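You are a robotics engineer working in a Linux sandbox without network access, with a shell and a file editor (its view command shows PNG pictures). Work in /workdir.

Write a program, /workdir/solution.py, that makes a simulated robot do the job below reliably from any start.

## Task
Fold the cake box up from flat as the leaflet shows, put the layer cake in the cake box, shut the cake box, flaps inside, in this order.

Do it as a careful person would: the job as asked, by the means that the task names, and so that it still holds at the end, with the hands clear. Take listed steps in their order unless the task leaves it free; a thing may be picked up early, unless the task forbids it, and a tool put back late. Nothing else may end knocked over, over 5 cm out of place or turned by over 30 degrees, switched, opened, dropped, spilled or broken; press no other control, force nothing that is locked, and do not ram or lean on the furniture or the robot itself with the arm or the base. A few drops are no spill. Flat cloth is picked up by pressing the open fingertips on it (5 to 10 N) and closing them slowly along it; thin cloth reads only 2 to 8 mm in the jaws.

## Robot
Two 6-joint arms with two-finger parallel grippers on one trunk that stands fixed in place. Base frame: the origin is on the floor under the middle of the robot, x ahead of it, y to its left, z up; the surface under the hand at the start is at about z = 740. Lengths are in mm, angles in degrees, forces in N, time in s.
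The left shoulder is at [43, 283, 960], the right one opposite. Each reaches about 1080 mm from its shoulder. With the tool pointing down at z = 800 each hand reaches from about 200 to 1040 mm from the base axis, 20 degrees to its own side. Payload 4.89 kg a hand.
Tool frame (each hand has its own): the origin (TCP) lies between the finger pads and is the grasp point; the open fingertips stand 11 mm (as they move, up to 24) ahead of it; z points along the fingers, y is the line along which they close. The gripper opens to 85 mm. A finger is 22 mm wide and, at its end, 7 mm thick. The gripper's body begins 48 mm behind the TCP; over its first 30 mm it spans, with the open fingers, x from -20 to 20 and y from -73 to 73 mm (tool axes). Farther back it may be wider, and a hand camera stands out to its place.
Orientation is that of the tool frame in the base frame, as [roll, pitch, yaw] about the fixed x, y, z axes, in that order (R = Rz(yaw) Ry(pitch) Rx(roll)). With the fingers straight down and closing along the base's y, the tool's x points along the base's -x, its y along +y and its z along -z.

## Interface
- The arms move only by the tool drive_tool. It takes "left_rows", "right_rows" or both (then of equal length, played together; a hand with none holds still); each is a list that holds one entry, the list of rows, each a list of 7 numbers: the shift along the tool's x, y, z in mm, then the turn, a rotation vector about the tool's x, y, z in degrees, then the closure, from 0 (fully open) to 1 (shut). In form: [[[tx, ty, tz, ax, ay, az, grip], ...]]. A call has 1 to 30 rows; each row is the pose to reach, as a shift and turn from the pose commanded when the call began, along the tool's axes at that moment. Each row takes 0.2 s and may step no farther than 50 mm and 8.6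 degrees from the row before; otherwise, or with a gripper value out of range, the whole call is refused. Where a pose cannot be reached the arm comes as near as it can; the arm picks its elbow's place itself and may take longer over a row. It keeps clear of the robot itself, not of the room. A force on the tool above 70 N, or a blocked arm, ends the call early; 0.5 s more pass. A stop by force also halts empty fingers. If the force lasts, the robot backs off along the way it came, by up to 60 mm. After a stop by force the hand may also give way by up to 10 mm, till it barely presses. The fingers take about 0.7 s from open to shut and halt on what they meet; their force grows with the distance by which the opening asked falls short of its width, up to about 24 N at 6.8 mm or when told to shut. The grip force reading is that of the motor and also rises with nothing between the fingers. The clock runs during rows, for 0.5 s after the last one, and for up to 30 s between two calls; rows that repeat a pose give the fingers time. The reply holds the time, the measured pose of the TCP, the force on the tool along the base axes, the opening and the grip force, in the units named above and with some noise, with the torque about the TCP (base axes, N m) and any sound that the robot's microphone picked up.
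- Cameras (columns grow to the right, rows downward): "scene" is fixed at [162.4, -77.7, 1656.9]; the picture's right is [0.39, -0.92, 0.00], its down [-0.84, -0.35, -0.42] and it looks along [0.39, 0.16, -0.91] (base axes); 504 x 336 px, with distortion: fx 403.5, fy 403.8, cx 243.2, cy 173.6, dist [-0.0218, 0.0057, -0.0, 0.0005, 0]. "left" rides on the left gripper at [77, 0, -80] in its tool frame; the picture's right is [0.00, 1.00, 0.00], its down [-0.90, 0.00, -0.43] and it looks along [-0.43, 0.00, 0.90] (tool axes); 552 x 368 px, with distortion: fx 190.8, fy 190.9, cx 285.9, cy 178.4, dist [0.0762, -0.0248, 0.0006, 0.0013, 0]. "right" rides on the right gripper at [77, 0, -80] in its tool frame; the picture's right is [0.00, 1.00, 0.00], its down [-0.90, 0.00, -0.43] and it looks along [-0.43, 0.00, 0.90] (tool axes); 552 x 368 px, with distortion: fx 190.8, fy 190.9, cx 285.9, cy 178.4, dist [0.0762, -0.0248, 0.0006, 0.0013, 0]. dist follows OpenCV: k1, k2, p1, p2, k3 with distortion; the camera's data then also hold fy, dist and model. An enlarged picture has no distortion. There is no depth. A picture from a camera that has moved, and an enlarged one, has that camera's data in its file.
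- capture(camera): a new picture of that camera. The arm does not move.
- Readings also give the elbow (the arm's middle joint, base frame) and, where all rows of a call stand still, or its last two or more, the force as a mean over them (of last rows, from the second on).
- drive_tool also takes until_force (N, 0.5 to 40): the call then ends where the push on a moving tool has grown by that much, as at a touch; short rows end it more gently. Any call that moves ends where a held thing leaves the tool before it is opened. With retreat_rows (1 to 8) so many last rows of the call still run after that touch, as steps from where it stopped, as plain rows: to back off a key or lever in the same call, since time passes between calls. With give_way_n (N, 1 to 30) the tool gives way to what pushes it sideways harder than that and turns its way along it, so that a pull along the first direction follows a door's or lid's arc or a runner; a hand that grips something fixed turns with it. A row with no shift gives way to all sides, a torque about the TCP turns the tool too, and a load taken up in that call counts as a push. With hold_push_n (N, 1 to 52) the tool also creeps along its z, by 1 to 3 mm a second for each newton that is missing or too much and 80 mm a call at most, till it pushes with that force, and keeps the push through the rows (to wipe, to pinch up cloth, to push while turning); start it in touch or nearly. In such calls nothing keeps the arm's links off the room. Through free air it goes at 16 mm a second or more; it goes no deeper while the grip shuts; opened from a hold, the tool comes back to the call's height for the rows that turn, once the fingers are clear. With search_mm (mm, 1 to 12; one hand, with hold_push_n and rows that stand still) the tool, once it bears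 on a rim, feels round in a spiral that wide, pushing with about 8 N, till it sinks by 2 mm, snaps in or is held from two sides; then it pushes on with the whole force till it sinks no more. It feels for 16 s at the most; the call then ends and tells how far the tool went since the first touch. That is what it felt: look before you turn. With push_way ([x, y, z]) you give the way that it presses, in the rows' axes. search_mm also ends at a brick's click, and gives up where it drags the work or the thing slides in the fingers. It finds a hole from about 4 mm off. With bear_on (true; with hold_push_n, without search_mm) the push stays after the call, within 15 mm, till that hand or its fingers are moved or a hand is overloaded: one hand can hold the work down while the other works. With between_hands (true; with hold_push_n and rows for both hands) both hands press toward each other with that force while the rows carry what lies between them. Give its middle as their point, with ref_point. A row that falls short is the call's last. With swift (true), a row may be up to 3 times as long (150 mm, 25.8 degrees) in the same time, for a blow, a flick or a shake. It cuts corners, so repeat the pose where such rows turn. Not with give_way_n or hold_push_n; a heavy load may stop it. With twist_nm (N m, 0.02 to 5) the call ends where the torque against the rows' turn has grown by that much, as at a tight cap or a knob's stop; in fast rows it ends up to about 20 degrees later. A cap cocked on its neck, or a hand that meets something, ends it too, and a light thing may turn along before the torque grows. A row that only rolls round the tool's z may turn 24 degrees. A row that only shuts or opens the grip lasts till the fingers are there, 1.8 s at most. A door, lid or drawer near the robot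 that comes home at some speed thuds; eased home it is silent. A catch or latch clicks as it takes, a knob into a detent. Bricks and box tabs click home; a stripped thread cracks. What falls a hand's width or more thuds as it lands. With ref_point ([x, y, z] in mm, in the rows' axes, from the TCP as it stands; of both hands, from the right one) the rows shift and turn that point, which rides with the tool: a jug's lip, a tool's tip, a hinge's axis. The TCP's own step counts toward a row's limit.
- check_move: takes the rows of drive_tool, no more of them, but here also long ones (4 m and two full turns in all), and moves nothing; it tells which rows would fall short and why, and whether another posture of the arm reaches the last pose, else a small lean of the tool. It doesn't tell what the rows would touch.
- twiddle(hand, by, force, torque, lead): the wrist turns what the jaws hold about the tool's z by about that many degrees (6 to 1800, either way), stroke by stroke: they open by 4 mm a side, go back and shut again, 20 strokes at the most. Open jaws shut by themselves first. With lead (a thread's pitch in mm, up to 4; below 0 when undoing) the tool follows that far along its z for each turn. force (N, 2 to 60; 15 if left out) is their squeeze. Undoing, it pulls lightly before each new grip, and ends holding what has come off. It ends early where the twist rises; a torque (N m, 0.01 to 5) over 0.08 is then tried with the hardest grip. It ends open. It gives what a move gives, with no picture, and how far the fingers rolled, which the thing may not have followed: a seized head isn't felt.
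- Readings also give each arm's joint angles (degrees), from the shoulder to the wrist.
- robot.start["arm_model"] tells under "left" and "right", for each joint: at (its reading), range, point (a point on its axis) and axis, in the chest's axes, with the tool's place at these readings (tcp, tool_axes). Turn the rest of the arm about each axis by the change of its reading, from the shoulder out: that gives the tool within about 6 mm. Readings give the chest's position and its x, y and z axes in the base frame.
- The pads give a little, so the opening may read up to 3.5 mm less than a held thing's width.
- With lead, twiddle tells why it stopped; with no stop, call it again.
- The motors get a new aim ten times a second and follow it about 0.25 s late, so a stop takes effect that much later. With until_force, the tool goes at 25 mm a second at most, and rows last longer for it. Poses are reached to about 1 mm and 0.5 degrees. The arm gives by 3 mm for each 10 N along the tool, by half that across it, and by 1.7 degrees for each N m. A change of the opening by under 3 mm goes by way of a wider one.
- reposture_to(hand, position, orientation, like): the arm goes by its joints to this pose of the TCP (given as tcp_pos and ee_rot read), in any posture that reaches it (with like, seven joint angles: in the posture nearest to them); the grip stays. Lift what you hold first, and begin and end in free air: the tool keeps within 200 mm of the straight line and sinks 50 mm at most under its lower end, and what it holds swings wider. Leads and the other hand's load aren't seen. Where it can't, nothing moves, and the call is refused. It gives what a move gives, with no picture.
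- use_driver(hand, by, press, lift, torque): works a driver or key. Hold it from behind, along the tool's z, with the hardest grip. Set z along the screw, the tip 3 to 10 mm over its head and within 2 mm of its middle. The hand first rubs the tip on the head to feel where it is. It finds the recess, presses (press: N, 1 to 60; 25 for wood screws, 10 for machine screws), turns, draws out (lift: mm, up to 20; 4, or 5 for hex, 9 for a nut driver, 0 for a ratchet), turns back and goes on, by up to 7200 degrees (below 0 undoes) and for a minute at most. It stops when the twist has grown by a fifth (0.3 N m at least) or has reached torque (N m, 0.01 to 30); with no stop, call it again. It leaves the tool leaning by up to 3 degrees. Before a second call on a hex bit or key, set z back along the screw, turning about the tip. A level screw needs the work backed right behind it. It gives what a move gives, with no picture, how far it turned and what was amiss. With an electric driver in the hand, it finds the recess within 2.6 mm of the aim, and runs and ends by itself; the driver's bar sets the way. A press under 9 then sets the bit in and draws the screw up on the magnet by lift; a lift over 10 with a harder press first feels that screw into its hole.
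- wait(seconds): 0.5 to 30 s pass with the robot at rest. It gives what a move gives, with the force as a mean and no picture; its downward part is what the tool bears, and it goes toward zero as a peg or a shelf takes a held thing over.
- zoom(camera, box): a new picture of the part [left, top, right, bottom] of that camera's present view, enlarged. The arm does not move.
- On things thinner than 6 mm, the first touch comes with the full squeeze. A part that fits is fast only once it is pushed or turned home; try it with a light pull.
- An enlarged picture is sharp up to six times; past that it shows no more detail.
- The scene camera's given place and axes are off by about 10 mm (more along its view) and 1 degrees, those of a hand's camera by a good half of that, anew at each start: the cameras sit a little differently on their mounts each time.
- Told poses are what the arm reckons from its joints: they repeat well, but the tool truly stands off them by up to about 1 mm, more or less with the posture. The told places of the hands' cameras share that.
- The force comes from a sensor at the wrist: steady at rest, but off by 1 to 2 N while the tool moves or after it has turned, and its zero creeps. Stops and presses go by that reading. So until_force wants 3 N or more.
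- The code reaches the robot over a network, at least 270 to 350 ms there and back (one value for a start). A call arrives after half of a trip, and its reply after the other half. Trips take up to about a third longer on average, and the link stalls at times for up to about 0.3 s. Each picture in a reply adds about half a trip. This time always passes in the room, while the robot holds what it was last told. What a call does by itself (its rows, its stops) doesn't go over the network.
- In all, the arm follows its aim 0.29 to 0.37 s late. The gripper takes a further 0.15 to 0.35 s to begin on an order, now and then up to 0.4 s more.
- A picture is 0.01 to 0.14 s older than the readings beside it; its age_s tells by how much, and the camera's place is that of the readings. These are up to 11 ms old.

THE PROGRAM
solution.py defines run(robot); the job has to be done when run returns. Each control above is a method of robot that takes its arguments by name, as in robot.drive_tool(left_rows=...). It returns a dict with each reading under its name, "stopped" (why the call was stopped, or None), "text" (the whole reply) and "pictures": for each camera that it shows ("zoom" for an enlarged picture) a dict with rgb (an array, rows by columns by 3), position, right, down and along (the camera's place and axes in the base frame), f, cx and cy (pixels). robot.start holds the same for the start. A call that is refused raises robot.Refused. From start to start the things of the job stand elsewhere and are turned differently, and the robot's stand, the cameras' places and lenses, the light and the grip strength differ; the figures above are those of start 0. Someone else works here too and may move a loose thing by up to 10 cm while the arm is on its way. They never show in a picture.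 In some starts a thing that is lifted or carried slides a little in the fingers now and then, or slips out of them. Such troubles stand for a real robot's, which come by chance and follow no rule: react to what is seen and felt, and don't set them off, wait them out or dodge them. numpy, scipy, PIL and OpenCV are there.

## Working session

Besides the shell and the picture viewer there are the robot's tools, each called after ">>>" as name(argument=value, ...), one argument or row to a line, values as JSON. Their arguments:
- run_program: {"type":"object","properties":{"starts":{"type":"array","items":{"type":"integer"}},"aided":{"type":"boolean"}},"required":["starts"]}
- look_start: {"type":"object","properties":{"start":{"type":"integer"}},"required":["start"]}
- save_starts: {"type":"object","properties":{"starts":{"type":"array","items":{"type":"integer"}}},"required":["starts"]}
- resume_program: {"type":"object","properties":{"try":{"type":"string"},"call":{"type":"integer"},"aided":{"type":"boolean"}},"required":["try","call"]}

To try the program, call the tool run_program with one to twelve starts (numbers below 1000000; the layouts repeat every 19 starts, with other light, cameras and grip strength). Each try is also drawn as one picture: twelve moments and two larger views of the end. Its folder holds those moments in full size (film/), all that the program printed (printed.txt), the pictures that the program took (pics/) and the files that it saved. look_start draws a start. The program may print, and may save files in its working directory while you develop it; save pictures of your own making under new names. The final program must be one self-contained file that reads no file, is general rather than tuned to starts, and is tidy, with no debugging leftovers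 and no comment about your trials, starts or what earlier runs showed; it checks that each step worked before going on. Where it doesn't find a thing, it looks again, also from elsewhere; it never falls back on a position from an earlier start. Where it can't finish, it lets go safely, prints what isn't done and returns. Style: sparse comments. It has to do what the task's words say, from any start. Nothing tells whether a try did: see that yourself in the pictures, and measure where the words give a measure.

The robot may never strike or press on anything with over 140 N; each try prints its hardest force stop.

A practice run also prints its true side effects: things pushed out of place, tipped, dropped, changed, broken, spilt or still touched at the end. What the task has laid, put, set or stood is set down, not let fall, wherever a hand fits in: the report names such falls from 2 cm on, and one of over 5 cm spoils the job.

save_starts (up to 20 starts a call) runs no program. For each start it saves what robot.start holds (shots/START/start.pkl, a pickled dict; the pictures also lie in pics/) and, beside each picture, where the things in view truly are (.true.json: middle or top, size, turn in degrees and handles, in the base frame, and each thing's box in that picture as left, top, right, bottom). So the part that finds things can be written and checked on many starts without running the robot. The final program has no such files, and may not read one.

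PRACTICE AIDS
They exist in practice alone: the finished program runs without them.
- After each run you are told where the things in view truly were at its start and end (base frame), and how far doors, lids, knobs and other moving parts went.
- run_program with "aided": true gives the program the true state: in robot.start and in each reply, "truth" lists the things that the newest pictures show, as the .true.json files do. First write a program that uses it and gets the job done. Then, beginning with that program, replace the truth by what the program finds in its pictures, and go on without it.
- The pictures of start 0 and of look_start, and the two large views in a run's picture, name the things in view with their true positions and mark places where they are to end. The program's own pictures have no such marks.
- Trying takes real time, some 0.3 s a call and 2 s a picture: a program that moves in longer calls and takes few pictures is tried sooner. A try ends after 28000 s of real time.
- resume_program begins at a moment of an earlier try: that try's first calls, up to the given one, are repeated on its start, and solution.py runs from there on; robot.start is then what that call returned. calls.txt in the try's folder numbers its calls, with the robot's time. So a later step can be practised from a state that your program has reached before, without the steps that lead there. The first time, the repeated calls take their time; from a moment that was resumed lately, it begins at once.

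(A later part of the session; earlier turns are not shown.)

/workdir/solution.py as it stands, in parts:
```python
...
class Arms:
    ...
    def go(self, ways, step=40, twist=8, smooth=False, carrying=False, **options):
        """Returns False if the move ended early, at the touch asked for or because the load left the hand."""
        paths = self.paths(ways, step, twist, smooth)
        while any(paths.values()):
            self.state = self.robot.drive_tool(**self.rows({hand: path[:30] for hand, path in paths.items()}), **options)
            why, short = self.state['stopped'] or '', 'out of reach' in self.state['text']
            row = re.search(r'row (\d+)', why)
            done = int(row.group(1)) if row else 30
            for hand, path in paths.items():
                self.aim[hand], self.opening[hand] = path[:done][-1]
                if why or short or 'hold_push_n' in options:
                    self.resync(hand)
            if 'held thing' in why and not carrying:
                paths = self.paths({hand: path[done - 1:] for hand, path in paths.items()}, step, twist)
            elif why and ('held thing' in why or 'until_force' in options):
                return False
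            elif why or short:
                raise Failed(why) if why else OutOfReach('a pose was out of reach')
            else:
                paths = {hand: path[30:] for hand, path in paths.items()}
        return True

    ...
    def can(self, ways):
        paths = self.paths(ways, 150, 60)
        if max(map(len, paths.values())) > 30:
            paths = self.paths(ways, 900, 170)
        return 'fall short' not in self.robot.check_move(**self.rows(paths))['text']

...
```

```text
truly, at the start (base frame, mm): cake box middle [410.0, 207.0, 741.0], turned -73.0 degrees; layer cake middle [479.0, -180.0, 767.0], turned 59.0 degrees; cake box inside top [411.0, 207.0, 742.0], turned -73.0 degrees; box leaflet middle [778.0, 289.0, 873.0], turned -77.0 degrees; cake board middle [479.0, -180.0, 746.0], turned 55.0 degrees; cake box lid flap middle [602.0, 266.0, 741.0], turned to 0.0 degrees (shut 90.0, open 0.0); cake box left lid wing middle [514.0, 346.0, 741.0], turned to 0.0 degrees (shut 90.0, open 0.0); cake box lid middle [541.0, 247.0, 741.0], turned to 0.0 degrees (shut 90.0, open 0.0); cake box back wall middle [477.0, 228.0, 741.0], turned to 0.0 degrees (shut 90.0, open 0.0); cake box right lid wing middle [574.0, 150.0, 741.0], turned to 0.0 degrees (shut 90.0, open 0.0); cake box left side middle [377.0, 314.0, 741.0], turned to -0.0 degrees (shut 90.0, open 0.0); cake box right side middle [443.0, 100.0, 741.0], turned to -0.0 degrees (shut 90.0, open 0.0)
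truly, at the end (base frame, mm): cake box inside top [528.0, 117.0, 742.0], turned 90.0 degrees; cake box lid middle [527.0, 117.0, 782.0], turned to 90.1 degrees (shut 90.0, open 0.0); cake box right lid wing middle [529.0, 205.0, 767.0], turned to 87.4 degrees (shut 90.0, open 0.0); cake box left lid wing middle [529.0, 29.0, 767.0], turned to 87.4 degrees (shut 90.0, open 0.0); cake box right side middle [529.0, 209.0, 762.0], turned to 89.3 degrees (shut 90.0, open 0.0); cake box left side middle [530.0, 26.0, 762.0], turned to 89.3 degrees (shut 90.0, open 0.0); cake box wall top middle [577.0, 117.0, 783.0], turned to 92.1 degrees (shut 90.0, open 0.0); cake box back wall middle [480.0, 117.0, 762.0], turned to 91.2 degrees (shut 90.0, open 0.0); cake box inner wall middle [574.0, 117.0, 762.0], turned to 86.9 degrees (shut 90.0, open 0.0); cake box front wall middle [579.0, 117.0, 762.0], turned to 89.3 degrees (shut 90.0, open 0.0); cake board middle [479.0, -180.0, 746.0], turned 55.0 degrees; box leaflet middle [778.0, 289.0, 873.0], turned -77.0 degrees
truly, parts that move: cake box lid flap turns from 90 (shut) to 0 (open) degrees: 0 at the start, 0 to 152.5 on the way, 90.4 at the end; cake box left lid wing turns from 90 (shut) to 0 (open) degrees: 0 at the start, 0 to 98.6 on the way, 87.4 at the end; cake box lid turns from 90 (shut) to 0 (open) degrees: 0 at the start, 0 to 97.5 on the way, 90.1 at the end; cake box back wall turns from 90 (shut) to 0 (open) degrees: 0 at the start, -1.8 to 92.1 on the way, 91.2 at the end; cake box right lid wing turns from 90 (shut) to 0 (open) degrees: 0 at the start, 0 to 100.2 on the way, 87.4 at the end; cake box left side turns from 90 (shut) to 0 (open) degrees: -0 at the start, -0 to 156.4 on the way, 89.3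 at the end; cake box right side turns from 90 (shut) to 0 (open) degrees: -0 at the start, -0 to 156.1 on the way, 89.3 at the end; cake box left front ear turns from 90 (shut) to 0 (open) degrees: -0 at the start, -48.2 to 146.8 on the way, 89.5 at the end
The box is folded up and shut, with the cake in it.

start 2323: the program ran to its end; ended at 538 s after 286 calls; force stops 0; side effects: none; picture: runs/084_start2323/film.png
truly, at the start (base frame, mm): cake box middle [430.0, 112.0, 741.0], turned -49.0 degrees; layer cake middle [423.0, -150.0, 767.0], turned -45.0 degrees; cake box inside top [431.0, 113.0, 742.0], turned -49.0 degrees; cake box left lid wing middle [468.0, 282.0, 741.0], turned to 0.0 degrees (shut 90.0, open 0.0); cake box lid flap middle [581.0, 244.0, 741.0], turned to 0.0 degrees (shut 90.0, open 0.0); cake box lid middle [533.0, 203.0, 741.0], turned to 0.0 degrees (shut 90.0, open 0.0); box leaflet middle [774.0, 17.0, 873.0], turned -100.0 degrees; cake box back wall middle [483.0, 159.0, 741.0], turned to 0.0 degrees (shut 90.0, open 0.0); cake box left side middle [356.0, 197.0, 741.0], turned to -0.0 degrees (shut 90.0, open 0.0); cake box right lid wing middle [603.0, 127.0, 741.0], turned to 0.0 degrees (shut 90.0, open 0.0); cake board middle [423.0, -150.0, 746.0], turned -49.0 degrees; cake box left front ear middle [300.0, 148.0, 741.0], turned to -0.0 degrees (shut 90.0, open 0.0); cake box right side middle [503.0, 28.0, 741.0], turned to -0.0 degrees (shut 90.0, open 0.0); cake box right front ear middle [447.0, -21.0, 741.0], turned to -0.0 degrees (shut 90.0, open 0.0); cake box front wall middle [376.0, 66.0, 741.0], turned to -0.0 degrees (shut 90.0, open 0.0); cake box wall top middle [359.0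, 50.0, 741.0], turned to -0.0 degrees (shut 90.0, open 0.0)
truly, at the end (base frame, mm): cake box inside top [553.0, 265.0, 742.0], turned 93.0 degrees; cake box lid middle [551.0, 265.0, 782.0], turned to 90.6 degrees (shut 90.0, open 0.0); cake box left lid wing middle [558.0, 177.0, 767.0], turned to 87.3 degrees (shut 90.0, open 0.0); cake box right lid wing middle [549.0, 353.0, 767.0], turned to 87.3 degrees (shut 90.0, open 0.0); cake box left side middle [559.0, 174.0, 762.0], turned to 88.9 degrees (shut 90.0, open 0.0); cake box right side middle [550.0, 356.0, 762.0], turned to 88.9 degrees (shut 90.0, open 0.0); cake box wall top middle [602.0, 267.0, 783.0], turned to 84.9 degrees (shut 90.0, open 0.0); cake box back wall middle [505.0, 262.0, 762.0], turned to 90.4 degrees (shut 90.0, open 0.0); cake box inner wall middle [599.0, 267.0, 763.0], turned to 94.1 degrees (shut 90.0, open 0.0); cake box front wall middle [604.0, 267.0, 762.0], turned to 89.3 degrees (shut 90.0, open 0.0); box leaflet middle [774.0, 17.0, 873.0], turned -100.0 degrees
truly, parts that move: cake box left lid wing turns from 90 (shut) to 0 (open) degrees: 0 at the start, 0 to 95.5 on the way, 87.3 at the end; cake box lid flap turns from 90 (shut) to 0 (open) degrees: 0 at the start, 0 to 154 on the way, 89.8 at the end; cake box lid turns from 90 (shut) to 0 (open) degrees: 0 at the start, 0 to 110.5 on the way, 90.6 at the end; cake box back wall turns from 90 (shut) to 0 (open) degrees: 0 at the start, -0.8 to 92.5 on the way, 90.4 at the end; cake box left side turns from 90 (shut) to 0 (open) degrees: -0 at the start, -0 to 155.5 on the way, 88.9 at the end; cake box right lid wing turns from 90 (shut) to 0 (open) degrees: 0 at the start, 0 to 99 on the way, 87.3 at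 the end; cake box left front ear turns from 90 (shut) to 0 (open) degrees: -0 at the start, -44.8 to 150.1 on the way, 89.5 at the end; cake box right side turns from 90 (shut) to 0 (open) degrees: -0 at the start, -0 to 156 on the way, 88.9 at the end
tucking the flaps in: the box is no longer where it was
The box is folded up and shut, with the cake in it.

start 2325: the program ran to its end; ended at 598 s after 298 calls; force stops 0; side effects: none; picture: runs/084_start2325/film.png
truly, at the start (base frame, mm): cake box middle [406.0, 194.0, 741.0], turned -108.0 degrees; layer cake middle [422.0, -131.0, 767.0], turned 176.0 degrees; cake box inside top [407.0, 193.0, 742.0], turned -108.0 degrees; cake box left side middle [441.0, 300.0, 741.0], turned to -0.0 degrees (shut 90.0, open 0.0); cake box left front ear middle [371.0, 323.0, 741.0], turned to -0.0 degrees (shut 90.0, open 0.0); cake board middle [422.0, -131.0, 746.0], turned 172.0 degrees; cake box right lid wing middle [507.0, 52.0, 741.0], turned to 0.0 degrees (shut 90.0, open 0.0); cake box left lid wing middle [572.0, 247.0, 741.0], turned to 0.0 degrees (shut 90.0, open 0.0); cake box front wall middle [339.0, 216.0, 741.0], turned to -0.0 degrees (shut 90.0, open 0.0); cake box wall top middle [317.0, 223.0, 741.0], turned to -0.0 degrees (shut 90.0, open 0.0); box leaflet middle [730.0, 160.0, 873.0], turned -90.0 degrees; cake box inner wall middle [295.0, 230.0, 741.0], turned to -0.0 degrees (shut 90.0, open 0.0); cake box back wall middle [473.0, 172.0, 741.0], turned to 0.0 degrees (shut 90.0, open 0.0); cake box lid flap middle [597.0, 131.0, 741.0], turned to 0.0 degrees (shut 90.0, open 0.0); cake box lid middle [537.0, 151.0, 741.0], turned to 0.0 degrees (shut 90.0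, open 0.0); cake box right side middle [371.0, 87.0, 741.0], turned to -0.0 degrees (shut 90.0, open 0.0)
truly, at the end (base frame, mm): cake box inside top [447.0, 113.0, 742.0], turned 83.0 degrees; cake box lid middle [445.0, 113.0, 782.0], turned to 89.9 degrees (shut 90.0, open 0.0); cake box right lid wing middle [458.0, 201.0, 767.0], turned to 87.3 degrees (shut 90.0, open 0.0); cake box left lid wing middle [437.0, 26.0, 767.0], turned to 87.3 degrees (shut 90.0, open 0.0); cake box right side middle [459.0, 204.0, 762.0], turned to 88.9 degrees (shut 90.0, open 0.0); cake box left side middle [436.0, 22.0, 762.0], turned to 88.9 degrees (shut 90.0, open 0.0); cake box wall top middle [495.0, 107.0, 783.0], turned to 86.0 degrees (shut 90.0, open 0.0); cake box back wall middle [399.0, 119.0, 762.0], turned to 91.1 degrees (shut 90.0, open 0.0); cake box inner wall middle [492.0, 108.0, 763.0], turned to 93.0 degrees (shut 90.0, open 0.0); cake box front wall middle [497.0, 107.0, 762.0], turned to 89.3 degrees (shut 90.0, open 0.0); cake board middle [422.0, -131.0, 746.0], turned 172.0 degrees; box leaflet middle [730.0, 160.0, 873.0], turned -90.0 degrees
truly, parts that move: cake box left side turns from 90 (shut) to 0 (open) degrees: -0 at the start, -0 to 155.6 on the way, 88.9 at the end; cake box left front ear turns from 90 (shut) to 0 (open) degrees: -0 at the start, -45 to 143.1 on the way, 89.5 at the end; cake box right lid wing turns from 90 (shut) to 0 (open) degrees: 0 at the start, 0 to 96.6 on the way, 87.3 at the end; cake box left lid wing turns from 90 (shut) to 0 (open) degrees: 0 at the start, 0 to 101.5 on the way, 87.3 at the end; cake box front wall turns from 90 (shut) to 0 (open) degrees: -0 at the start, -0.2 to 90.6 on the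 way, 89.3 at the end; cake box wall top turns from 90 (shut) to 0 (open) degrees: -0 at the start, -0 to 88.4 on the way, 86 at the end; cake box inner wall turns from 90 (shut) to 0 (open) degrees: -0 at the start, -0 to 146.3 on the way, 93 at the end; cake box back wall turns from 90 (shut) to 0 (open) degrees: 0 at the start, -1.6 to 92.1 on the way, 91.1 at the end
The box is folded up and shut, with the cake in it.

start 2327: the program ran to its end; ended at 535 s after 282 calls; force stops 0; side effects: none; picture: runs/084_start2327/film.png
truly, at the start (base frame, mm): cake box middle [369.0, 84.0, 741.0], turned -12.0 degrees; layer cake middle [383.0, -264.0, 767.0], turned -54.0 degrees; cake box inside top [369.0, 85.0, 742.0], turned -12.0 degrees; box leaflet middle [659.0, 187.0, 873.0], turned -92.0 degrees; cake box right lid wing middle [499.0, 199.0, 741.0], turned to 0.0 degrees (shut 90.0, open 0.0); cake box lid flap middle [411.0, 280.0, 741.0], turned to 0.0 degrees (shut 90.0, open 0.0); cake box lid middle [398.0, 218.0, 741.0], turned to 0.0 degrees (shut 90.0, open 0.0); cake box right side middle [478.0, 60.0, 741.0], turned to -0.0 degrees (shut 90.0, open 0.0); cake box back wall middle [384.0, 153.0, 741.0], turned to 0.0 degrees (shut 90.0, open 0.0); cake board middle [383.0, -264.0, 746.0], turned -58.0 degrees; cake box right front ear middle [462.0, -13.0, 741.0], turned to -0.0 degrees (shut 90.0, open 0.0); cake box left lid wing middle [298.0, 243.0, 741.0], turned to 0.0 degrees (shut 90.0, open 0.0); cake box front wall middle [354.0, 14.0, 741.0], turned to -0.0 degrees (shut 90.0, open 0.0); cake box inner wall middle [344.0, -31.0, 741.0], turned to -0.0 degrees (shut 90.0, open 0.0); cake box wall top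 middle [349.0, -8.0, 741.0], turned to -0.0 degrees (shut 90.0, open 0.0)
truly, at the end (base frame, mm): cake box inside top [474.0, 31.0, 742.0], turned 101.0 degrees; cake box lid middle [473.0, 30.0, 782.0], turned to 89.8 degrees (shut 90.0, open 0.0); cake box right lid wing middle [459.0, 118.0, 767.0], turned to 87.3 degrees (shut 90.0, open 0.0); cake box left lid wing middle [491.0, -56.0, 767.0], turned to 87.3 degrees (shut 90.0, open 0.0); cake box right side middle [459.0, 121.0, 762.0], turned to 88.9 degrees (shut 90.0, open 0.0); cake box left side middle [492.0, -59.0, 762.0], turned to 88.9 degrees (shut 90.0, open 0.0); cake box wall top middle [522.0, 40.0, 783.0], turned to 85.2 degrees (shut 90.0, open 0.0); cake box back wall middle [427.0, 22.0, 762.0], turned to 91.2 degrees (shut 90.0, open 0.0); cake box inner wall middle [519.0, 39.0, 763.0], turned to 93.8 degrees (shut 90.0, open 0.0); cake box front wall middle [525.0, 40.0, 762.0], turned to 89.3 degrees (shut 90.0, open 0.0); box leaflet middle [661.0, 187.0, 873.0], turned -91.0 degrees; cake board middle [383.0, -264.0, 746.0], turned -58.0 degrees
truly, parts that move: cake box right lid wing turns from 90 (shut) to 0 (open) degrees: 0 at the start, 0 to 97.1 on the way, 87.3 at the end; cake box lid flap turns from 90 (shut) to 0 (open) degrees: 0 at the start, 0 to 154.8 on the way, 90.7 at the end; cake box lid turns from 90 (shut) to 0 (open) degrees: 0 at the start, 0 to 95.1 on the way, 89.8 at the end; cake box right side turns from 90 (shut) to 0 (open) degrees: -0 at the start, -0 to 157.2 on the way, 88.9 at the end; cake box back wall turns from 90 (shut) to 0 (open) degrees: 0 at the start, -0.8 to 92.1 on the way, 91.2 at the end; cake box right front ear turns from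 90 (shut) to 0 (open) degrees: -0 at the start, -51.5 to 139.9 on the way, 89.5 at the end; cake box left lid wing turns from 90 (shut) to 0 (open) degrees: 0 at the start, 0 to 100.6 on the way, 87.3 at the end; cake box front wall turns from 90 (shut) to 0 (open) degrees: -0 at the start, -0.2 to 90.6 on the way, 89.3 at the end
The box is folded up and shut, with the cake in it.

start 2329: the program ran to its end; ended at 504 s after 272 calls; force stops 0; side effects: none; picture: runs/084_start2329/film.png
truly, at the start (base frame, mm): cake box middle [410.0, 248.0, 741.0], turned -153.0 degrees; layer cake middle [470.0, -252.0, 767.0], turned -147.0 degrees; cake box inside top [411.0, 247.0, 742.0], turned -153.0 degrees; cake box left front ear middle [475.0, 366.0, 741.0], turned to -0.0 degrees (shut 90.0, open 0.0); cake box left side middle [510.0, 300.0, 741.0], turned to -0.0 degrees (shut 90.0, open 0.0); cake board middle [470.0, -252.0, 746.0], turned -151.0 degrees; cake box lid flap middle [503.0, 70.0, 741.0], turned to 0.0 degrees (shut 90.0, open 0.0); cake box inner wall middle [356.0, 352.0, 741.0], turned to -0.0 degrees (shut 90.0, open 0.0); cake box wall top middle [367.0, 332.0, 741.0], turned to -0.0 degrees (shut 90.0, open 0.0); cake box front wall middle [377.0, 311.0, 741.0], turned to -0.0 degrees (shut 90.0, open 0.0); cake box lid middle [474.0, 126.0, 741.0], turned to 0.0 degrees (shut 90.0, open 0.0); cake box right lid wing middle [384.0, 76.0, 741.0], turned to 0.0 degrees (shut 90.0, open 0.0); box leaflet middle [716.0, 193.0, 873.0], turned -96.0 degrees; cake box back wall middle [443.0, 186.0, 741.0], turned to 0.0 degrees (shut 90.0, open 0.0); cake box left lid wing middle [566.0, 171.0, 741.0], turned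 to 0.0 degrees (shut 90.0, open 0.0); cake box right front ear middle [277.0, 263.0, 741.0], turned to -0.0 degrees (shut 90.0, open 0.0)
truly, at the end (base frame, mm): cake box inside top [434.0, 65.0, 742.0], turned 108.0 degrees; cake box lid middle [433.0, 65.0, 782.0], turned to 89.7 degrees (shut 90.0, open 0.0); cake box right lid wing middle [409.0, 150.0, 767.0], turned to 87.3 degrees (shut 90.0, open 0.0); cake box left lid wing middle [462.0, -18.0, 767.0], turned to 87.3 degrees (shut 90.0, open 0.0); cake box right side middle [408.0, 153.0, 762.0], turned to 89.1 degrees (shut 90.0, open 0.0); cake box left side middle [463.0, -21.0, 762.0], turned to 89.1 degrees (shut 90.0, open 0.0); cake box wall top middle [481.0, 80.0, 783.0], turned to 89.4 degrees (shut 90.0, open 0.0); cake box back wall middle [389.0, 51.0, 762.0], turned to 91.2 degrees (shut 90.0, open 0.0); cake box inner wall middle [478.0, 79.0, 762.0], turned to 89.6 degrees (shut 90.0, open 0.0); cake box front wall middle [483.0, 81.0, 762.0], turned to 89.3 degrees (shut 90.0, open 0.0); cake board middle [470.0, -252.0, 746.0], turned -151.0 degrees; box leaflet middle [716.0, 193.0, 873.0], turned -96.0 degrees
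truly, parts that move: cake box left front ear turns from 90 (shut) to 0 (open) degrees: -0 at the start, -48.2 to 143.9 on the way, 89.5 at the end; cake box left side turns from 90 (shut) to 0 (open) degrees: -0 at the start, -0 to 156.3 on the way, 89.1 at the end; cake box lid flap turns from 90 (shut) to 0 (open) degrees: 0 at the start, 0 to 153.4 on the way, 90.8 at the end; cake box inner wall turns from 90 (shut) to 0 (open) degrees: -0 at the start, -0 to 149.1 on the way, 89.6 at the end; cake box wall top turns from 90 (shut) to 0 (open) degrees: -0 at the start, -0 to 91.5 on the way, 89.4 at the end; cake box front wall turns from 90 (shut) to 0 (open) degrees: -0 at the start, -0.1 to 90.6 on the way, 89.3 at the end; cake box lid turns from 90 (shut) to 0 (open) degrees: 0 at the start, 0 to 98.9 on the way, 89.7 at the end; cake box right lid wing turns from 90 (shut) to 0 (open) degrees: 0 at the start, 0 to 98.8 on the way, 87.3 at the end
The box is folded up and shut, with the cake in it.

start 2330: the program ran to its end; ended at 521 s after 272 calls; force stops 0; side effects: none; picture: runs/084_start2330/film.png
truly, at the start (base frame, mm): cake box middle [392.0, 143.0, 741.0], turned 102.0 degrees; layer cake middle [456.0, -172.0, 767.0], turned -87.0 degrees; cake box inside top [391.0, 143.0, 742.0], turned 102.0 degrees; cake board middle [456.0, -172.0, 746.0], turned -91.0 degrees; cake box right front ear middle [442.0, 268.0, 741.0], turned to -0.0 degrees (shut 90.0, open 0.0); box leaflet middle [732.0, 113.0, 873.0], turned -87.0 degrees; cake box inner wall middle [507.0, 167.0, 741.0], turned to -0.0 degrees (shut 90.0, open 0.0); cake box wall top middle [484.0, 163.0, 741.0], turned to -0.0 degrees (shut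 90.0, open 0.0); cake box right side middle [369.0, 252.0, 741.0], turned to -0.0 degrees (shut 90.0, open 0.0); cake box front wall middle [462.0, 158.0, 741.0], turned to -0.0 degrees (shut 90.0, open 0.0); cake box left front ear middle [488.0, 49.0, 741.0], turned to -0.0 degrees (shut 90.0, open 0.0)
truly, at the end (base frame, mm): cake box inside top [454.0, 103.0, 742.0], turned 114.0 degrees; cake box lid middle [453.0, 103.0, 782.0], turned to 89.5 degrees (shut 90.0, open 0.0); cake box left lid wing middle [490.0, 23.0, 767.0], turned to 87.3 degrees (shut 90.0, open 0.0); cake box right lid wing middle [420.0, 184.0, 767.0], turned to 87.3 degrees (shut 90.0, open 0.0); cake box left side middle [492.0, 20.0, 762.0], turned to 89.0 degrees (shut 90.0, open 0.0); cake box right side middle [419.0, 187.0, 762.0], turned to 89.0 degrees (shut 90.0, open 0.0); cake box wall top middle [499.0, 123.0, 783.0], turned to 87.5 degrees (shut 90.0, open 0.0); cake box back wall middle [410.0, 84.0, 762.0], turned to 91.2 degrees (shut 90.0, open 0.0); cake box inner wall middle [496.0, 122.0, 762.0], turned to 91.5 degrees (shut 90.0, open 0.0); cake box front wall middle [501.0, 124.0, 762.0], turned to 89.3 degrees (shut 90.0, open 0.0); cake board middle [456.0, -172.0, 746.0], turned -91.0 degrees; box leaflet middle [732.0, 113.0, 873.0], turned -87.0 degrees
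truly, parts that move: cake box right front ear turns from 90 (shut) to 0 (open) degrees: -0 at the start, -52.5 to 144.3 on the way, 89.5 at the end; cake box inner wall turns from 90 (shut) to 0 (open) degrees: -0 at the start, -0 to 147.3 on the way, 91.5 at the end; cake box wall top turns from 90 (shut) to 0 (open) degrees: -0 at the start, -0 to 89.6 on the way, 87.5 at the end; cake box right side turns from 90 (shut) to 0 (open) degrees: -0 at the start, -0 to 157.4 on the way, 89 at the end; cake box front wall turns from 90 (shut) to 0 (open) degrees: -0 at the start, -0.1 to 90.7 on the way, 89.3 at the end; cake box left front ear turns from 90 (shut) to 0 (open) degrees: -0 at the start, -46.8 to 145.3 on the way, 89.5 at the end; cake box right lid wing turns from 90 (shut) to 0 (open) degrees: 0 at the start, 0 to 97.5 on the way, 87.3 at the end; cake box back wall turns from 90 (shut) to 0 (open) degrees: -0 at the start, -0.4 to 92.1 on the way, 91.2 at the end
The box is folded up and shut, with the cake in it.

start 2331: the program ran to its end; ended at 569 s after 295 calls; force stops 0; side effects: none; picture: runs/084_start2331/film.png
truly, at the start (base frame, mm): cake box middle [779.0, 71.0, 741.0], turned -141.0 degrees; layer cake middle [625.0, -81.0, 767.0], turned -49.0 degrees; cake box inside top [780.0, 70.0, 742.0], turned -141.0 degrees; cake board middle [625.0, -81.0, 746.0], turned -53.0 degrees; cake box inner wall middle [706.0, 162.0, 741.0], turned to -0.0 degrees (shut 90.0, open 0.0); cake box wall top middle [720.0, 144.0, 741.0], turned to -0.0 degrees (shut 90.0, open 0.0); cake box right front ear middle [646.0, 59.0, 741.0], turned to -0.0 degrees (shut 90.0, open 0.0); cake box front wall middle [735.0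, 126.0, 741.0], turned to -0.0 degrees (shut 90.0, open 0.0); cake box right side middle [692.0, 1.0, 741.0], turned to -0.0 degrees (shut 90.0, open 0.0); cake box right lid wing middle [788.0, -102.0, 741.0], turned to 0.0 degrees (shut 90.0, open 0.0); cake box left front ear middle [819.0, 199.0, 741.0], turned to -0.0 degrees (shut 90.0, open 0.0)
truly, at the end (base frame, mm): cake box inside top [772.0, 144.0, 742.0], turned 79.0 degrees; cake box lid middle [770.0, 144.0, 783.0], turned to 89.3 degrees (shut 90.0, open 0.0); cake box left lid wing middle [756.0, 57.0, 767.0], turned to 87.3 degrees (shut 90.0, open 0.0); cake box right lid wing middle [790.0, 230.0, 767.0], turned to 87.3 degrees (shut 90.0, open 0.0); cake box left side middle [756.0, 54.0, 762.0], turned to 88.9 degrees (shut 90.0, open 0.0); cake box right side middle [790.0, 234.0, 762.0], turned to 88.9 degrees (shut 90.0, open 0.0); cake box wall top middle [820.0, 135.0, 783.0], turned to 85.5 degrees (shut 90.0, open 0.0); cake box back wall middle [725.0, 153.0, 762.0], turned to 91.2 degrees (shut 90.0, open 0.0); cake box inner wall middle [817.0, 135.0, 763.0], turned to 93.5 degrees (shut 90.0, open 0.0); cake box front wall middle [822.0, 134.0, 762.0], turned to 89.3 degrees (shut 90.0, open 0.0); cake board middle [625.0, -81.0, 746.0], turned -53.0 degrees; box leaflet middle [1043.0, -116.0, 873.0], turned -136.0 degrees
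truly, parts that move: cake box inner wall turns from 90 (shut) to 0 (open) degrees: -0 at the start, -0 to 146.4 on the way, 93.5 at the end; cake box wall top turns from 90 (shut) to 0 (open) degrees: -0 at the start, -0 to 87.7 on the way, 85.5 at the end; cake box right front ear turns from 90 (shut) to 0 (open) degrees: -0 at the start, -36.8 to 138.2 on the way, 89.5 at the end; cake box front wall turns from 90 (shut) to 0 (open) degrees: -0 at the start, -0.1 to 90.6 on the way, 89.3 at the end; cake box right side turns from 90 (shut) to 0 (open) degrees: -0 at the start, -0.1 to 153.5 on the way, 88.9 at the end; cake box right lid wing turns from 90 (shut) to 0 (open) degrees: 0 at the start, -6.2 to 100 on the way, 87.3 at the end; cake box left front ear turns from 90 (shut) to 0 (open) degrees: -0 at the start, -35.4 to 142.5 on the way, 89.5 at the end; cake box left side turns from 90 (shut) to 0 (open) degrees: -0 at the start, -0 to 153.2 on the way, 88.9 at the end
The box is folded up and shut, with the cake in it.

start 2333: the program ran to its end; ended at 565 s after 307 calls; force stops 0; side effects: none; picture: runs/084_start2333/film.png
truly, at the start (base frame, mm): cake box middle [801.0, 126.0, 741.0], turned -23.0 degrees; layer cake middle [673.0, -142.0, 767.0], turned -156.0 degrees; cake box inside top [802.0, 127.0, 742.0], turned -23.0 degrees; cake box left lid wing middle [760.0, 295.0, 741.0], turned to 0.0 degrees (shut 90.0, open 0.0); cake box left side middle [698.0, 169.0, 741.0], turned to -0.0 degrees (shut 90.0, open 0.0); cake box lid middle [854.0, 253.0, 741.0], turned to 0.0 degrees (shut 90.0, open 0.0); cake box back wall middle [828.0, 191.0, 741.0], turned to 0.0 degrees (shut 90.0, open 0.0);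 cake board middle [673.0, -142.0, 746.0], turned -160.0 degrees; cake box lid flap middle [878.0, 311.0, 741.0], turned to 0.0 degrees (shut 90.0, open 0.0); cake box left front ear middle [670.0, 100.0, 741.0], turned to -0.0 degrees (shut 90.0, open 0.0); cake box front wall middle [774.0, 60.0, 741.0], turned to -0.0 degrees (shut 90.0, open 0.0); cake box right lid wing middle [950.0, 216.0, 741.0], turned to 0.0 degrees (shut 90.0, open 0.0); cake box wall top middle [765.0, 39.0, 741.0], turned to -0.0 degrees (shut 90.0, open 0.0); cake box inner wall middle [756.0, 17.0, 741.0], turned to -0.0 degrees (shut 90.0, open 0.0); cake box right side middle [905.0, 82.0, 741.0], turned to -0.0 degrees (shut 90.0, open 0.0); cake box right front ear middle [876.0, 14.0, 741.0], turned to -0.0 degrees (shut 90.0, open 0.0)
truly, at the end (base frame, mm): cake box inside top [719.0, 121.0, 742.0], turned 111.0 degrees; cake box lid middle [717.0, 121.0, 782.0], turned to 89.7 degrees (shut 90.0, open 0.0); cake box right lid wing middle [688.0, 204.0, 767.0], turned to 87.3 degrees (shut 90.0, open 0.0); cake box left lid wing middle [751.0, 39.0, 767.0], turned to 87.3 degrees (shut 90.0, open 0.0); cake box right side middle [687.0, 207.0, 762.0], turned to 88.9 degrees (shut 90.0, open 0.0); cake box left side middle [752.0, 36.0, 762.0], turned to 88.9 degrees (shut 90.0, open 0.0); cake box wall top middle [764.0, 138.0, 783.0], turned to 85.3 degrees (shut 90.0, open 0.0); cake box back wall middle [674.0, 104.0, 762.0], turned to 91.2 degrees (shut 90.0, open 0.0); cake box inner wall middle [762.0, 137.0, 763.0], turned to 93.7 degrees (shut 90.0, open 0.0); cake box front wall middle [766.0, 139.0, 762.0], turned to 89.3 degrees (shut 90.0, open 0.0); cake board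 middle [673.0, -142.0, 746.0], turned -160.0 degrees
truly, parts that move: cake box left lid wing turns from 90 (shut) to 0 (open) degrees: 0 at the start, -0.1 to 101.2 on the way, 87.3 at the end; cake box left side turns from 90 (shut) to 0 (open) degrees: -0 at the start, -0 to 155.1 on the way, 88.9 at the end; cake box lid turns from 90 (shut) to 0 (open) degrees: 0 at the start, -0.2 to 97.6 on the way, 89.7 at the end; cake box back wall turns from 90 (shut) to 0 (open) degrees: 0 at the start, -1.5 to 92.1 on the way, 91.2 at the end; cake box lid flap turns from 90 (shut) to 0 (open) degrees: 0 at the start, 0 to 152.6 on the way, 90.8 at the end; cake box left front ear turns from 90 (shut) to 0 (open) degrees: -0 at the start, -43.6 to 142.7 on the way, 89.5 at the end; cake box front wall turns from 90 (shut) to 0 (open) degrees: -0 at the start, -0.1 to 90.6 on the way, 89.3 at the end; cake box right lid wing turns from 90 (shut) to 0 (open) degrees: 0 at the start, -8.7 to 96.3 on the way, 87.3 at the end
putting the cake in: the cake slipped out of the fingers
tucking the flaps in: the box is no longer where it was
tucking the flaps in: the box is no longer where it was
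The box is folded up and shut, with the cake in it.

start 2335: the program ran to its end; ended at 510 s after 277 calls; force stops 0; side effects: none; picture: runs/084_start2335/film.png
truly, at the start (base frame, mm): cake box middle [468.0, 142.0, 741.0], turned 78.0 degrees; layer cake middle [568.0, -209.0, 767.0], turned 155.0 degrees; cake box inside top [467.0, 143.0, 742.0], turned 78.0 degrees; cake board middle [568.0, -209.0, 746.0], turned 151.0 degrees; box leaflet middle [726.0, 146.0, 873.0], turned -88.0 degrees; cake box right front ear middle [564.0, 236.0, 741.0], turned to -0.0 degrees (shut 90.0, open 0.0); cake box right side middle [492.0, 252.0, 741.0], turned to -0.0 degrees (shut 90.0, open 0.0); cake box inner wall middle [582.0, 117.0, 741.0], turned to -0.0 degrees (shut 90.0, open 0.0); cake box wall top middle [560.0, 122.0, 741.0], turned to -0.0 degrees (shut 90.0, open 0.0); cake box front wall middle [537.0, 127.0, 741.0], turned to -0.0 degrees (shut 90.0, open 0.0); cake box left front ear middle [517.0, 17.0, 741.0], turned to -0.0 degrees (shut 90.0, open 0.0); cake box right lid wing middle [353.0, 273.0, 741.0], turned to 0.0 degrees (shut 90.0, open 0.0); cake box left side middle [444.0, 33.0, 741.0], turned to -0.0 degrees (shut 90.0, open 0.0); cake box back wall middle [399.0, 158.0, 741.0], turned to 0.0 degrees (shut 90.0, open 0.0)
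truly, at the end (base frame, mm): cake box inside top [449.0, 74.0, 742.0], turned 111.0 degrees; cake box lid middle [448.0, 74.0, 782.0], turned to 89.5 degrees (shut 90.0, open 0.0); cake box right lid wing middle [419.0, 157.0, 767.0], turned to 87.3 degrees (shut 90.0, open 0.0); cake box left lid wing middle [482.0, -8.0, 767.0], turned to 87.3 degrees (shut 90.0, open 0.0); cake box right side middle [418.0, 160.0, 762.0], turned to 89.1 degrees (shut 90.0, open 0.0); cake box left side middle [483.0, -11.0, 762.0], turned to 89.1 degrees (shut 90.0, open 0.0); cake box wall top middle [495.0, 92.0, 783.0], turned to 90.6 degrees (shut 90.0, open 0.0); cake box back wall middle [405.0, 57.0, 762.0], turned to 91.2 degrees (shut 90.0, open 0.0); cake box inner wall middle [492.0, 91.0, 762.0], turned to 88.4 degrees (shut 90.0, open 0.0); cake box front wall middle [497.0, 92.0, 762.0], turned to 89.3 degrees (shut 90.0, open 0.0); cake board middle [568.0, -209.0, 746.0], turned 151.0 degrees; box leaflet middle [726.0, 146.0, 873.0], turned -88.0 degrees
truly, parts that move: cake box right front ear turns from 90 (shut) to 0 (open) degrees: -0 at the start, -44.4 to 141.8 on the way, 89.5 at the end; cake box right side turns from 90 (shut) to 0 (open) degrees: -0 at the start, -0 to 155.3 on the way, 89.1 at the end; cake box inner wall turns from 90 (shut) to 0 (open) degrees: -0 at the start, -0 to 146.1 on the way, 88.4 at the end; cake box wall top turns from 90 (shut) to 0 (open) degrees: -0 at the start, -0 to 92.5 on the way, 90.6 at the end; cake box front wall turns from 90 (shut) to 0 (open) degrees: -0 at the start, -0.2 to 90.6 on the way, 89.3 at the end; cake box left front ear turns from 90 (shut) to 0 (open) degrees: -0 at the start, -43.4 to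 144.4 on the way, 89.5 at the end; cake box right lid wing turns from 90 (shut) to 0 (open) degrees: 0 at the start, 0 to 100.4 on the way, 87.3 at the end; cake box left side turns from 90 (shut) to 0 (open) degrees: -0 at the start, -0.1 to 155 on the way, 89.1 at the end
The box is folded up and shut, with the cake in it.
```

```bash
cd /workdir; cmp solution.py runs/084_start2333/solution.py && echo same; cat runs/084_start2333/printed.txt; sed -n '195,307p' runs/084_start2333/calls.txt | cut -c1-130 | awk '{printf "%s; ", $0} END {print ""}' | sed 's/drive_tool/d/g; s/capture/c/g; s/check_move/k/g'; ls runs/084_start2333/pics/*.png | sed 's/.*\///' | tail -42 | tr '\n' ' '
```

```text
same
putting the cake in: the cake slipped out of the fingers
tucking the flaps in: the box is no longer where it was
tucking the flaps in: the box is no longer where it was
The box is folded up and shut, with the cake in it.
195 332.3 s d; 196 333.6 s d; 197 335.1 s d; 198 337.1 s d; 199 339.2 s d; 200 340.7 s d; 201 342.3 s d; 202 346.4 s d; 203 348.1 s d; 204 349.5 s d; 205 353.8 s d; 206 354.1 s c; 207 354.5 s c; 208 357.3 s d; 209 357.6 s c; 210 362.5 s d; 211 362.8 s c; 212 365.3 s d; 213 365.6 s c; 214 369.6 s d; 215 372.3 s d; 216 372.6 s c; 217 377.2 s d; 218 379.1 s d; 219 380.7 s d; 220 383.6 s d; 221 383.9 s c; 222 384.4 s c; 223 387.2 s d; 224 387.5 s c; 225 390.4 s d; 226 390.7 s c; 227 393.6 s d; 228 393.9 s c; 229 397.9 s d; 230 400.8 s d; 231 401.1 s c; 232 405.8 s d; 233 406.2 s c; 234 408.1 s d; 235 412.1 s d; 236 414.1 s d; 237 417.1 s d; 238 417.4 s c; 239 417.8 s c; 240 418.4 s k; 241 422.8 s d; 242 423.1 s c; 243 423.5 s c; 244 425.1 s d; 245 427.2 s d; 246 428.5 s d; 247 429.8 s d; 248 432.2 s d; 249 433.7 s d; 250 438.3 s d; 251 441.4 s d; 252 443.0 s d; 253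 444.9 s d; 254 447.4 s d; 255 451.8 s d; 256 452.3 s c; 257 452.7 s c; 258 453.6 s k; 259 457.1 s d; 260 457.4 s c; 261 457.9 s c; 262 459.8 s d; 263 464.2 s d; 264 464.4 s c; 265 464.9 s c; 266 465.9 s k; 267 469.6 s d; 268 469.9 s c; 269 470.4 s c; 270 472.1 s d; 271 475.7 s d; 272 476.0 s c; 273 476.4 s c; 274 477.4 s k; 275 480.9 s d; 276 481.2 s c; 277 481.6 s c; 278 483.5 s d; 279 485.6 s d; 280 487.3 s d; 281 490.2 s d; 282 492.9 s d; 283 495.5 s d; 284 497.2 s d; 285 501.1 s d; 286 501.4 s c; 287 501.9 s c; 288 502.8 s k; 289 507.2 s d; 290 507.5 s c; 291 507.9 s c; 292 510.3 s d; 293 513.7 s d; 294 515.2 s d; 295 516.8 s d; 296 518.3 s d; 297 520.6 s d; 298 522.1 s d; 299 547.9 s wait; 300 550.0 s d; 301 551.7 s d; 302 554.7 s d; 303 557.4 s d; 304 562.0 s d; 305 562.3 s c; 306 562.7 s c; 307 565.1 s d; 
206_right.png 209_left.png 210_right.png 222_left.png 223_right.png 226_left.png 227_right.png 242_left.png 243_right.png 245_left.png 247_right.png 249_right.png 252_left.png 258_left.png 259_right.png 261_left.png 263_right.png 266_right.png 269_left.png 271_left.png 277_left.png 278_right.png 281_left.png 282_right.png 296_left.png 297_right.png 300_left.png 301_right.png 304_left.png 305_right.png 309_left.png 310_right.png 313_left.png 314_right.png 317_left.png 318_right.png 328_left.png 329_right.png 332_left.png 333_right.png 349_left.png 350_right.png 
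```

View /workdir/runs/084_start2333/film.png

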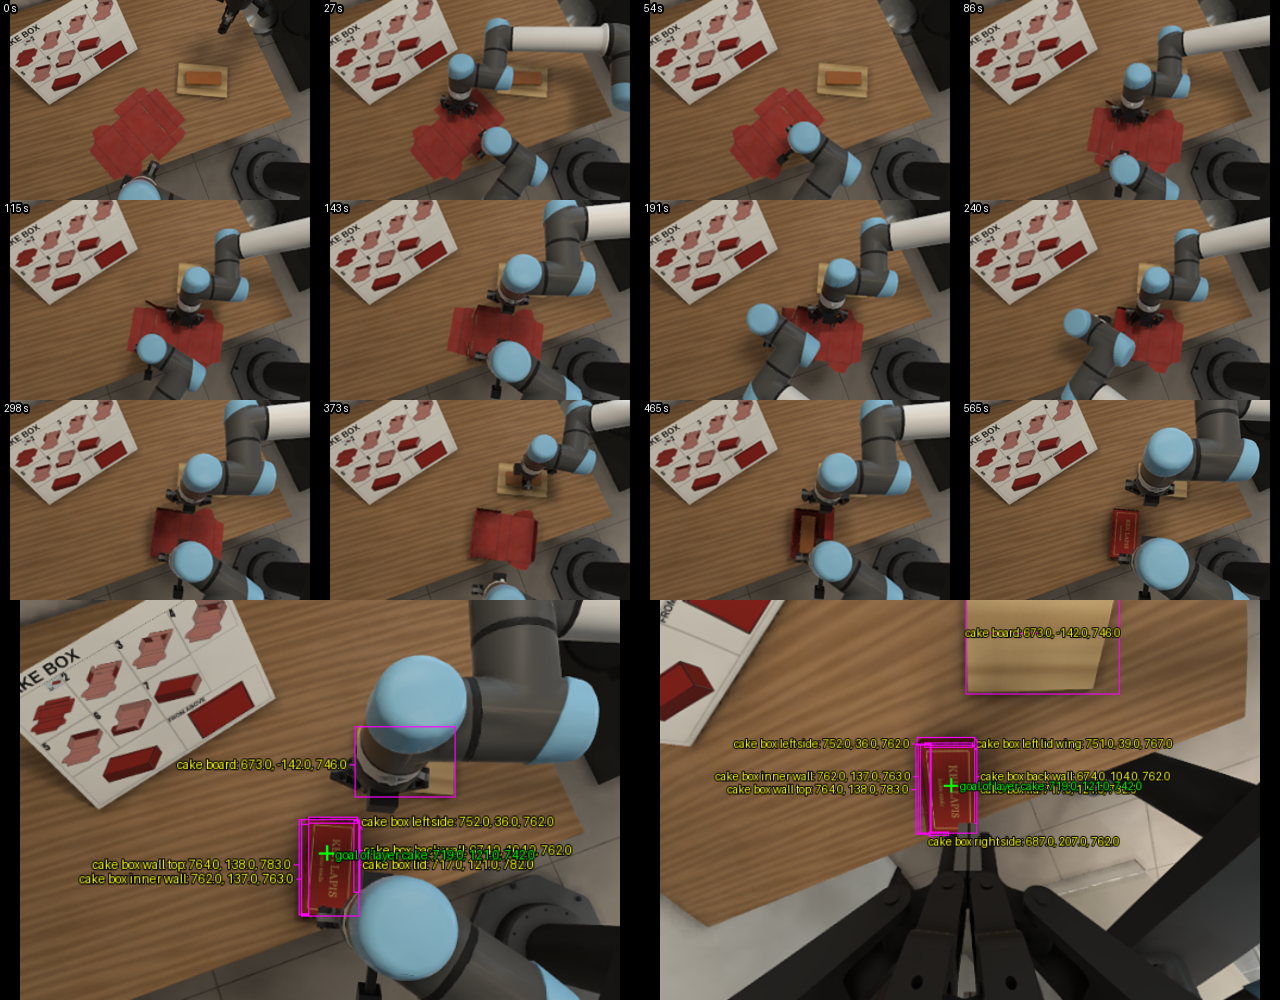

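```bash
cd /workdir; python3 - <<'E'
from PIL import Image, ImageDraw
d='runs/084_start2333/pics/'
names=['247_right','249_right','252_left','258_left','259_right','263_right','266_right','277_left','278_right','296_left','297_right','300_left','301_right','304_left','305_right','310_right']
W,H=414,276
im=Image.new('RGB',(W*4,H*4))
for i,n in enumerate(names):
    t=Image.open(d+n+'.png').resize((W,H)); ImageDraw.Draw(t).text((4,4),n,fill=(255,255,0)); im.paste(t,((i%4)*W,(i//4)*H))
im.save('dev/m2333.png')
E
sed -n '/def go(/,/def /p' src/d_arms.py; sed -n '/def send/,/def /p' src/d_arms.py | head -50
```

```text
    def go(self, ways, step=40, twist=8, smooth=False, carrying=False, **options):
        """Returns False if the move ended early, at the touch asked for or because the load left the hand."""
        paths = self.paths(ways, step, twist, smooth)
        while any(paths.values()):
            self.state = self.robot.drive_tool(**self.rows({hand: path[:30] for hand, path in paths.items()}), **options)
            why, short = self.state['stopped'] or '', 'out of reach' in self.state['text']
            row = re.search(r'row (\d+)', why)
            done = int(row.group(1)) if row else 30
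            for hand, path in paths.items():
                self.aim[hand], self.opening[hand] = path[:done][-1]
                if why or short or 'hold_push_n' in options:
                    self.resync(hand)
            if 'held thing' in why and not carrying:
                paths = self.paths({hand: path[done - 1:] for hand, path in paths.items()}, step, twist)
            elif why and ('held thing' in why or 'until_force' in options):
                return False
            elif why or short:
                raise Failed(why) if why else OutOfReach('a pose was out of reach')
            else:
                paths = {hand: path[30:] for hand, path in paths.items()}
        return True

    def route(self, hand, T, width, height):
```

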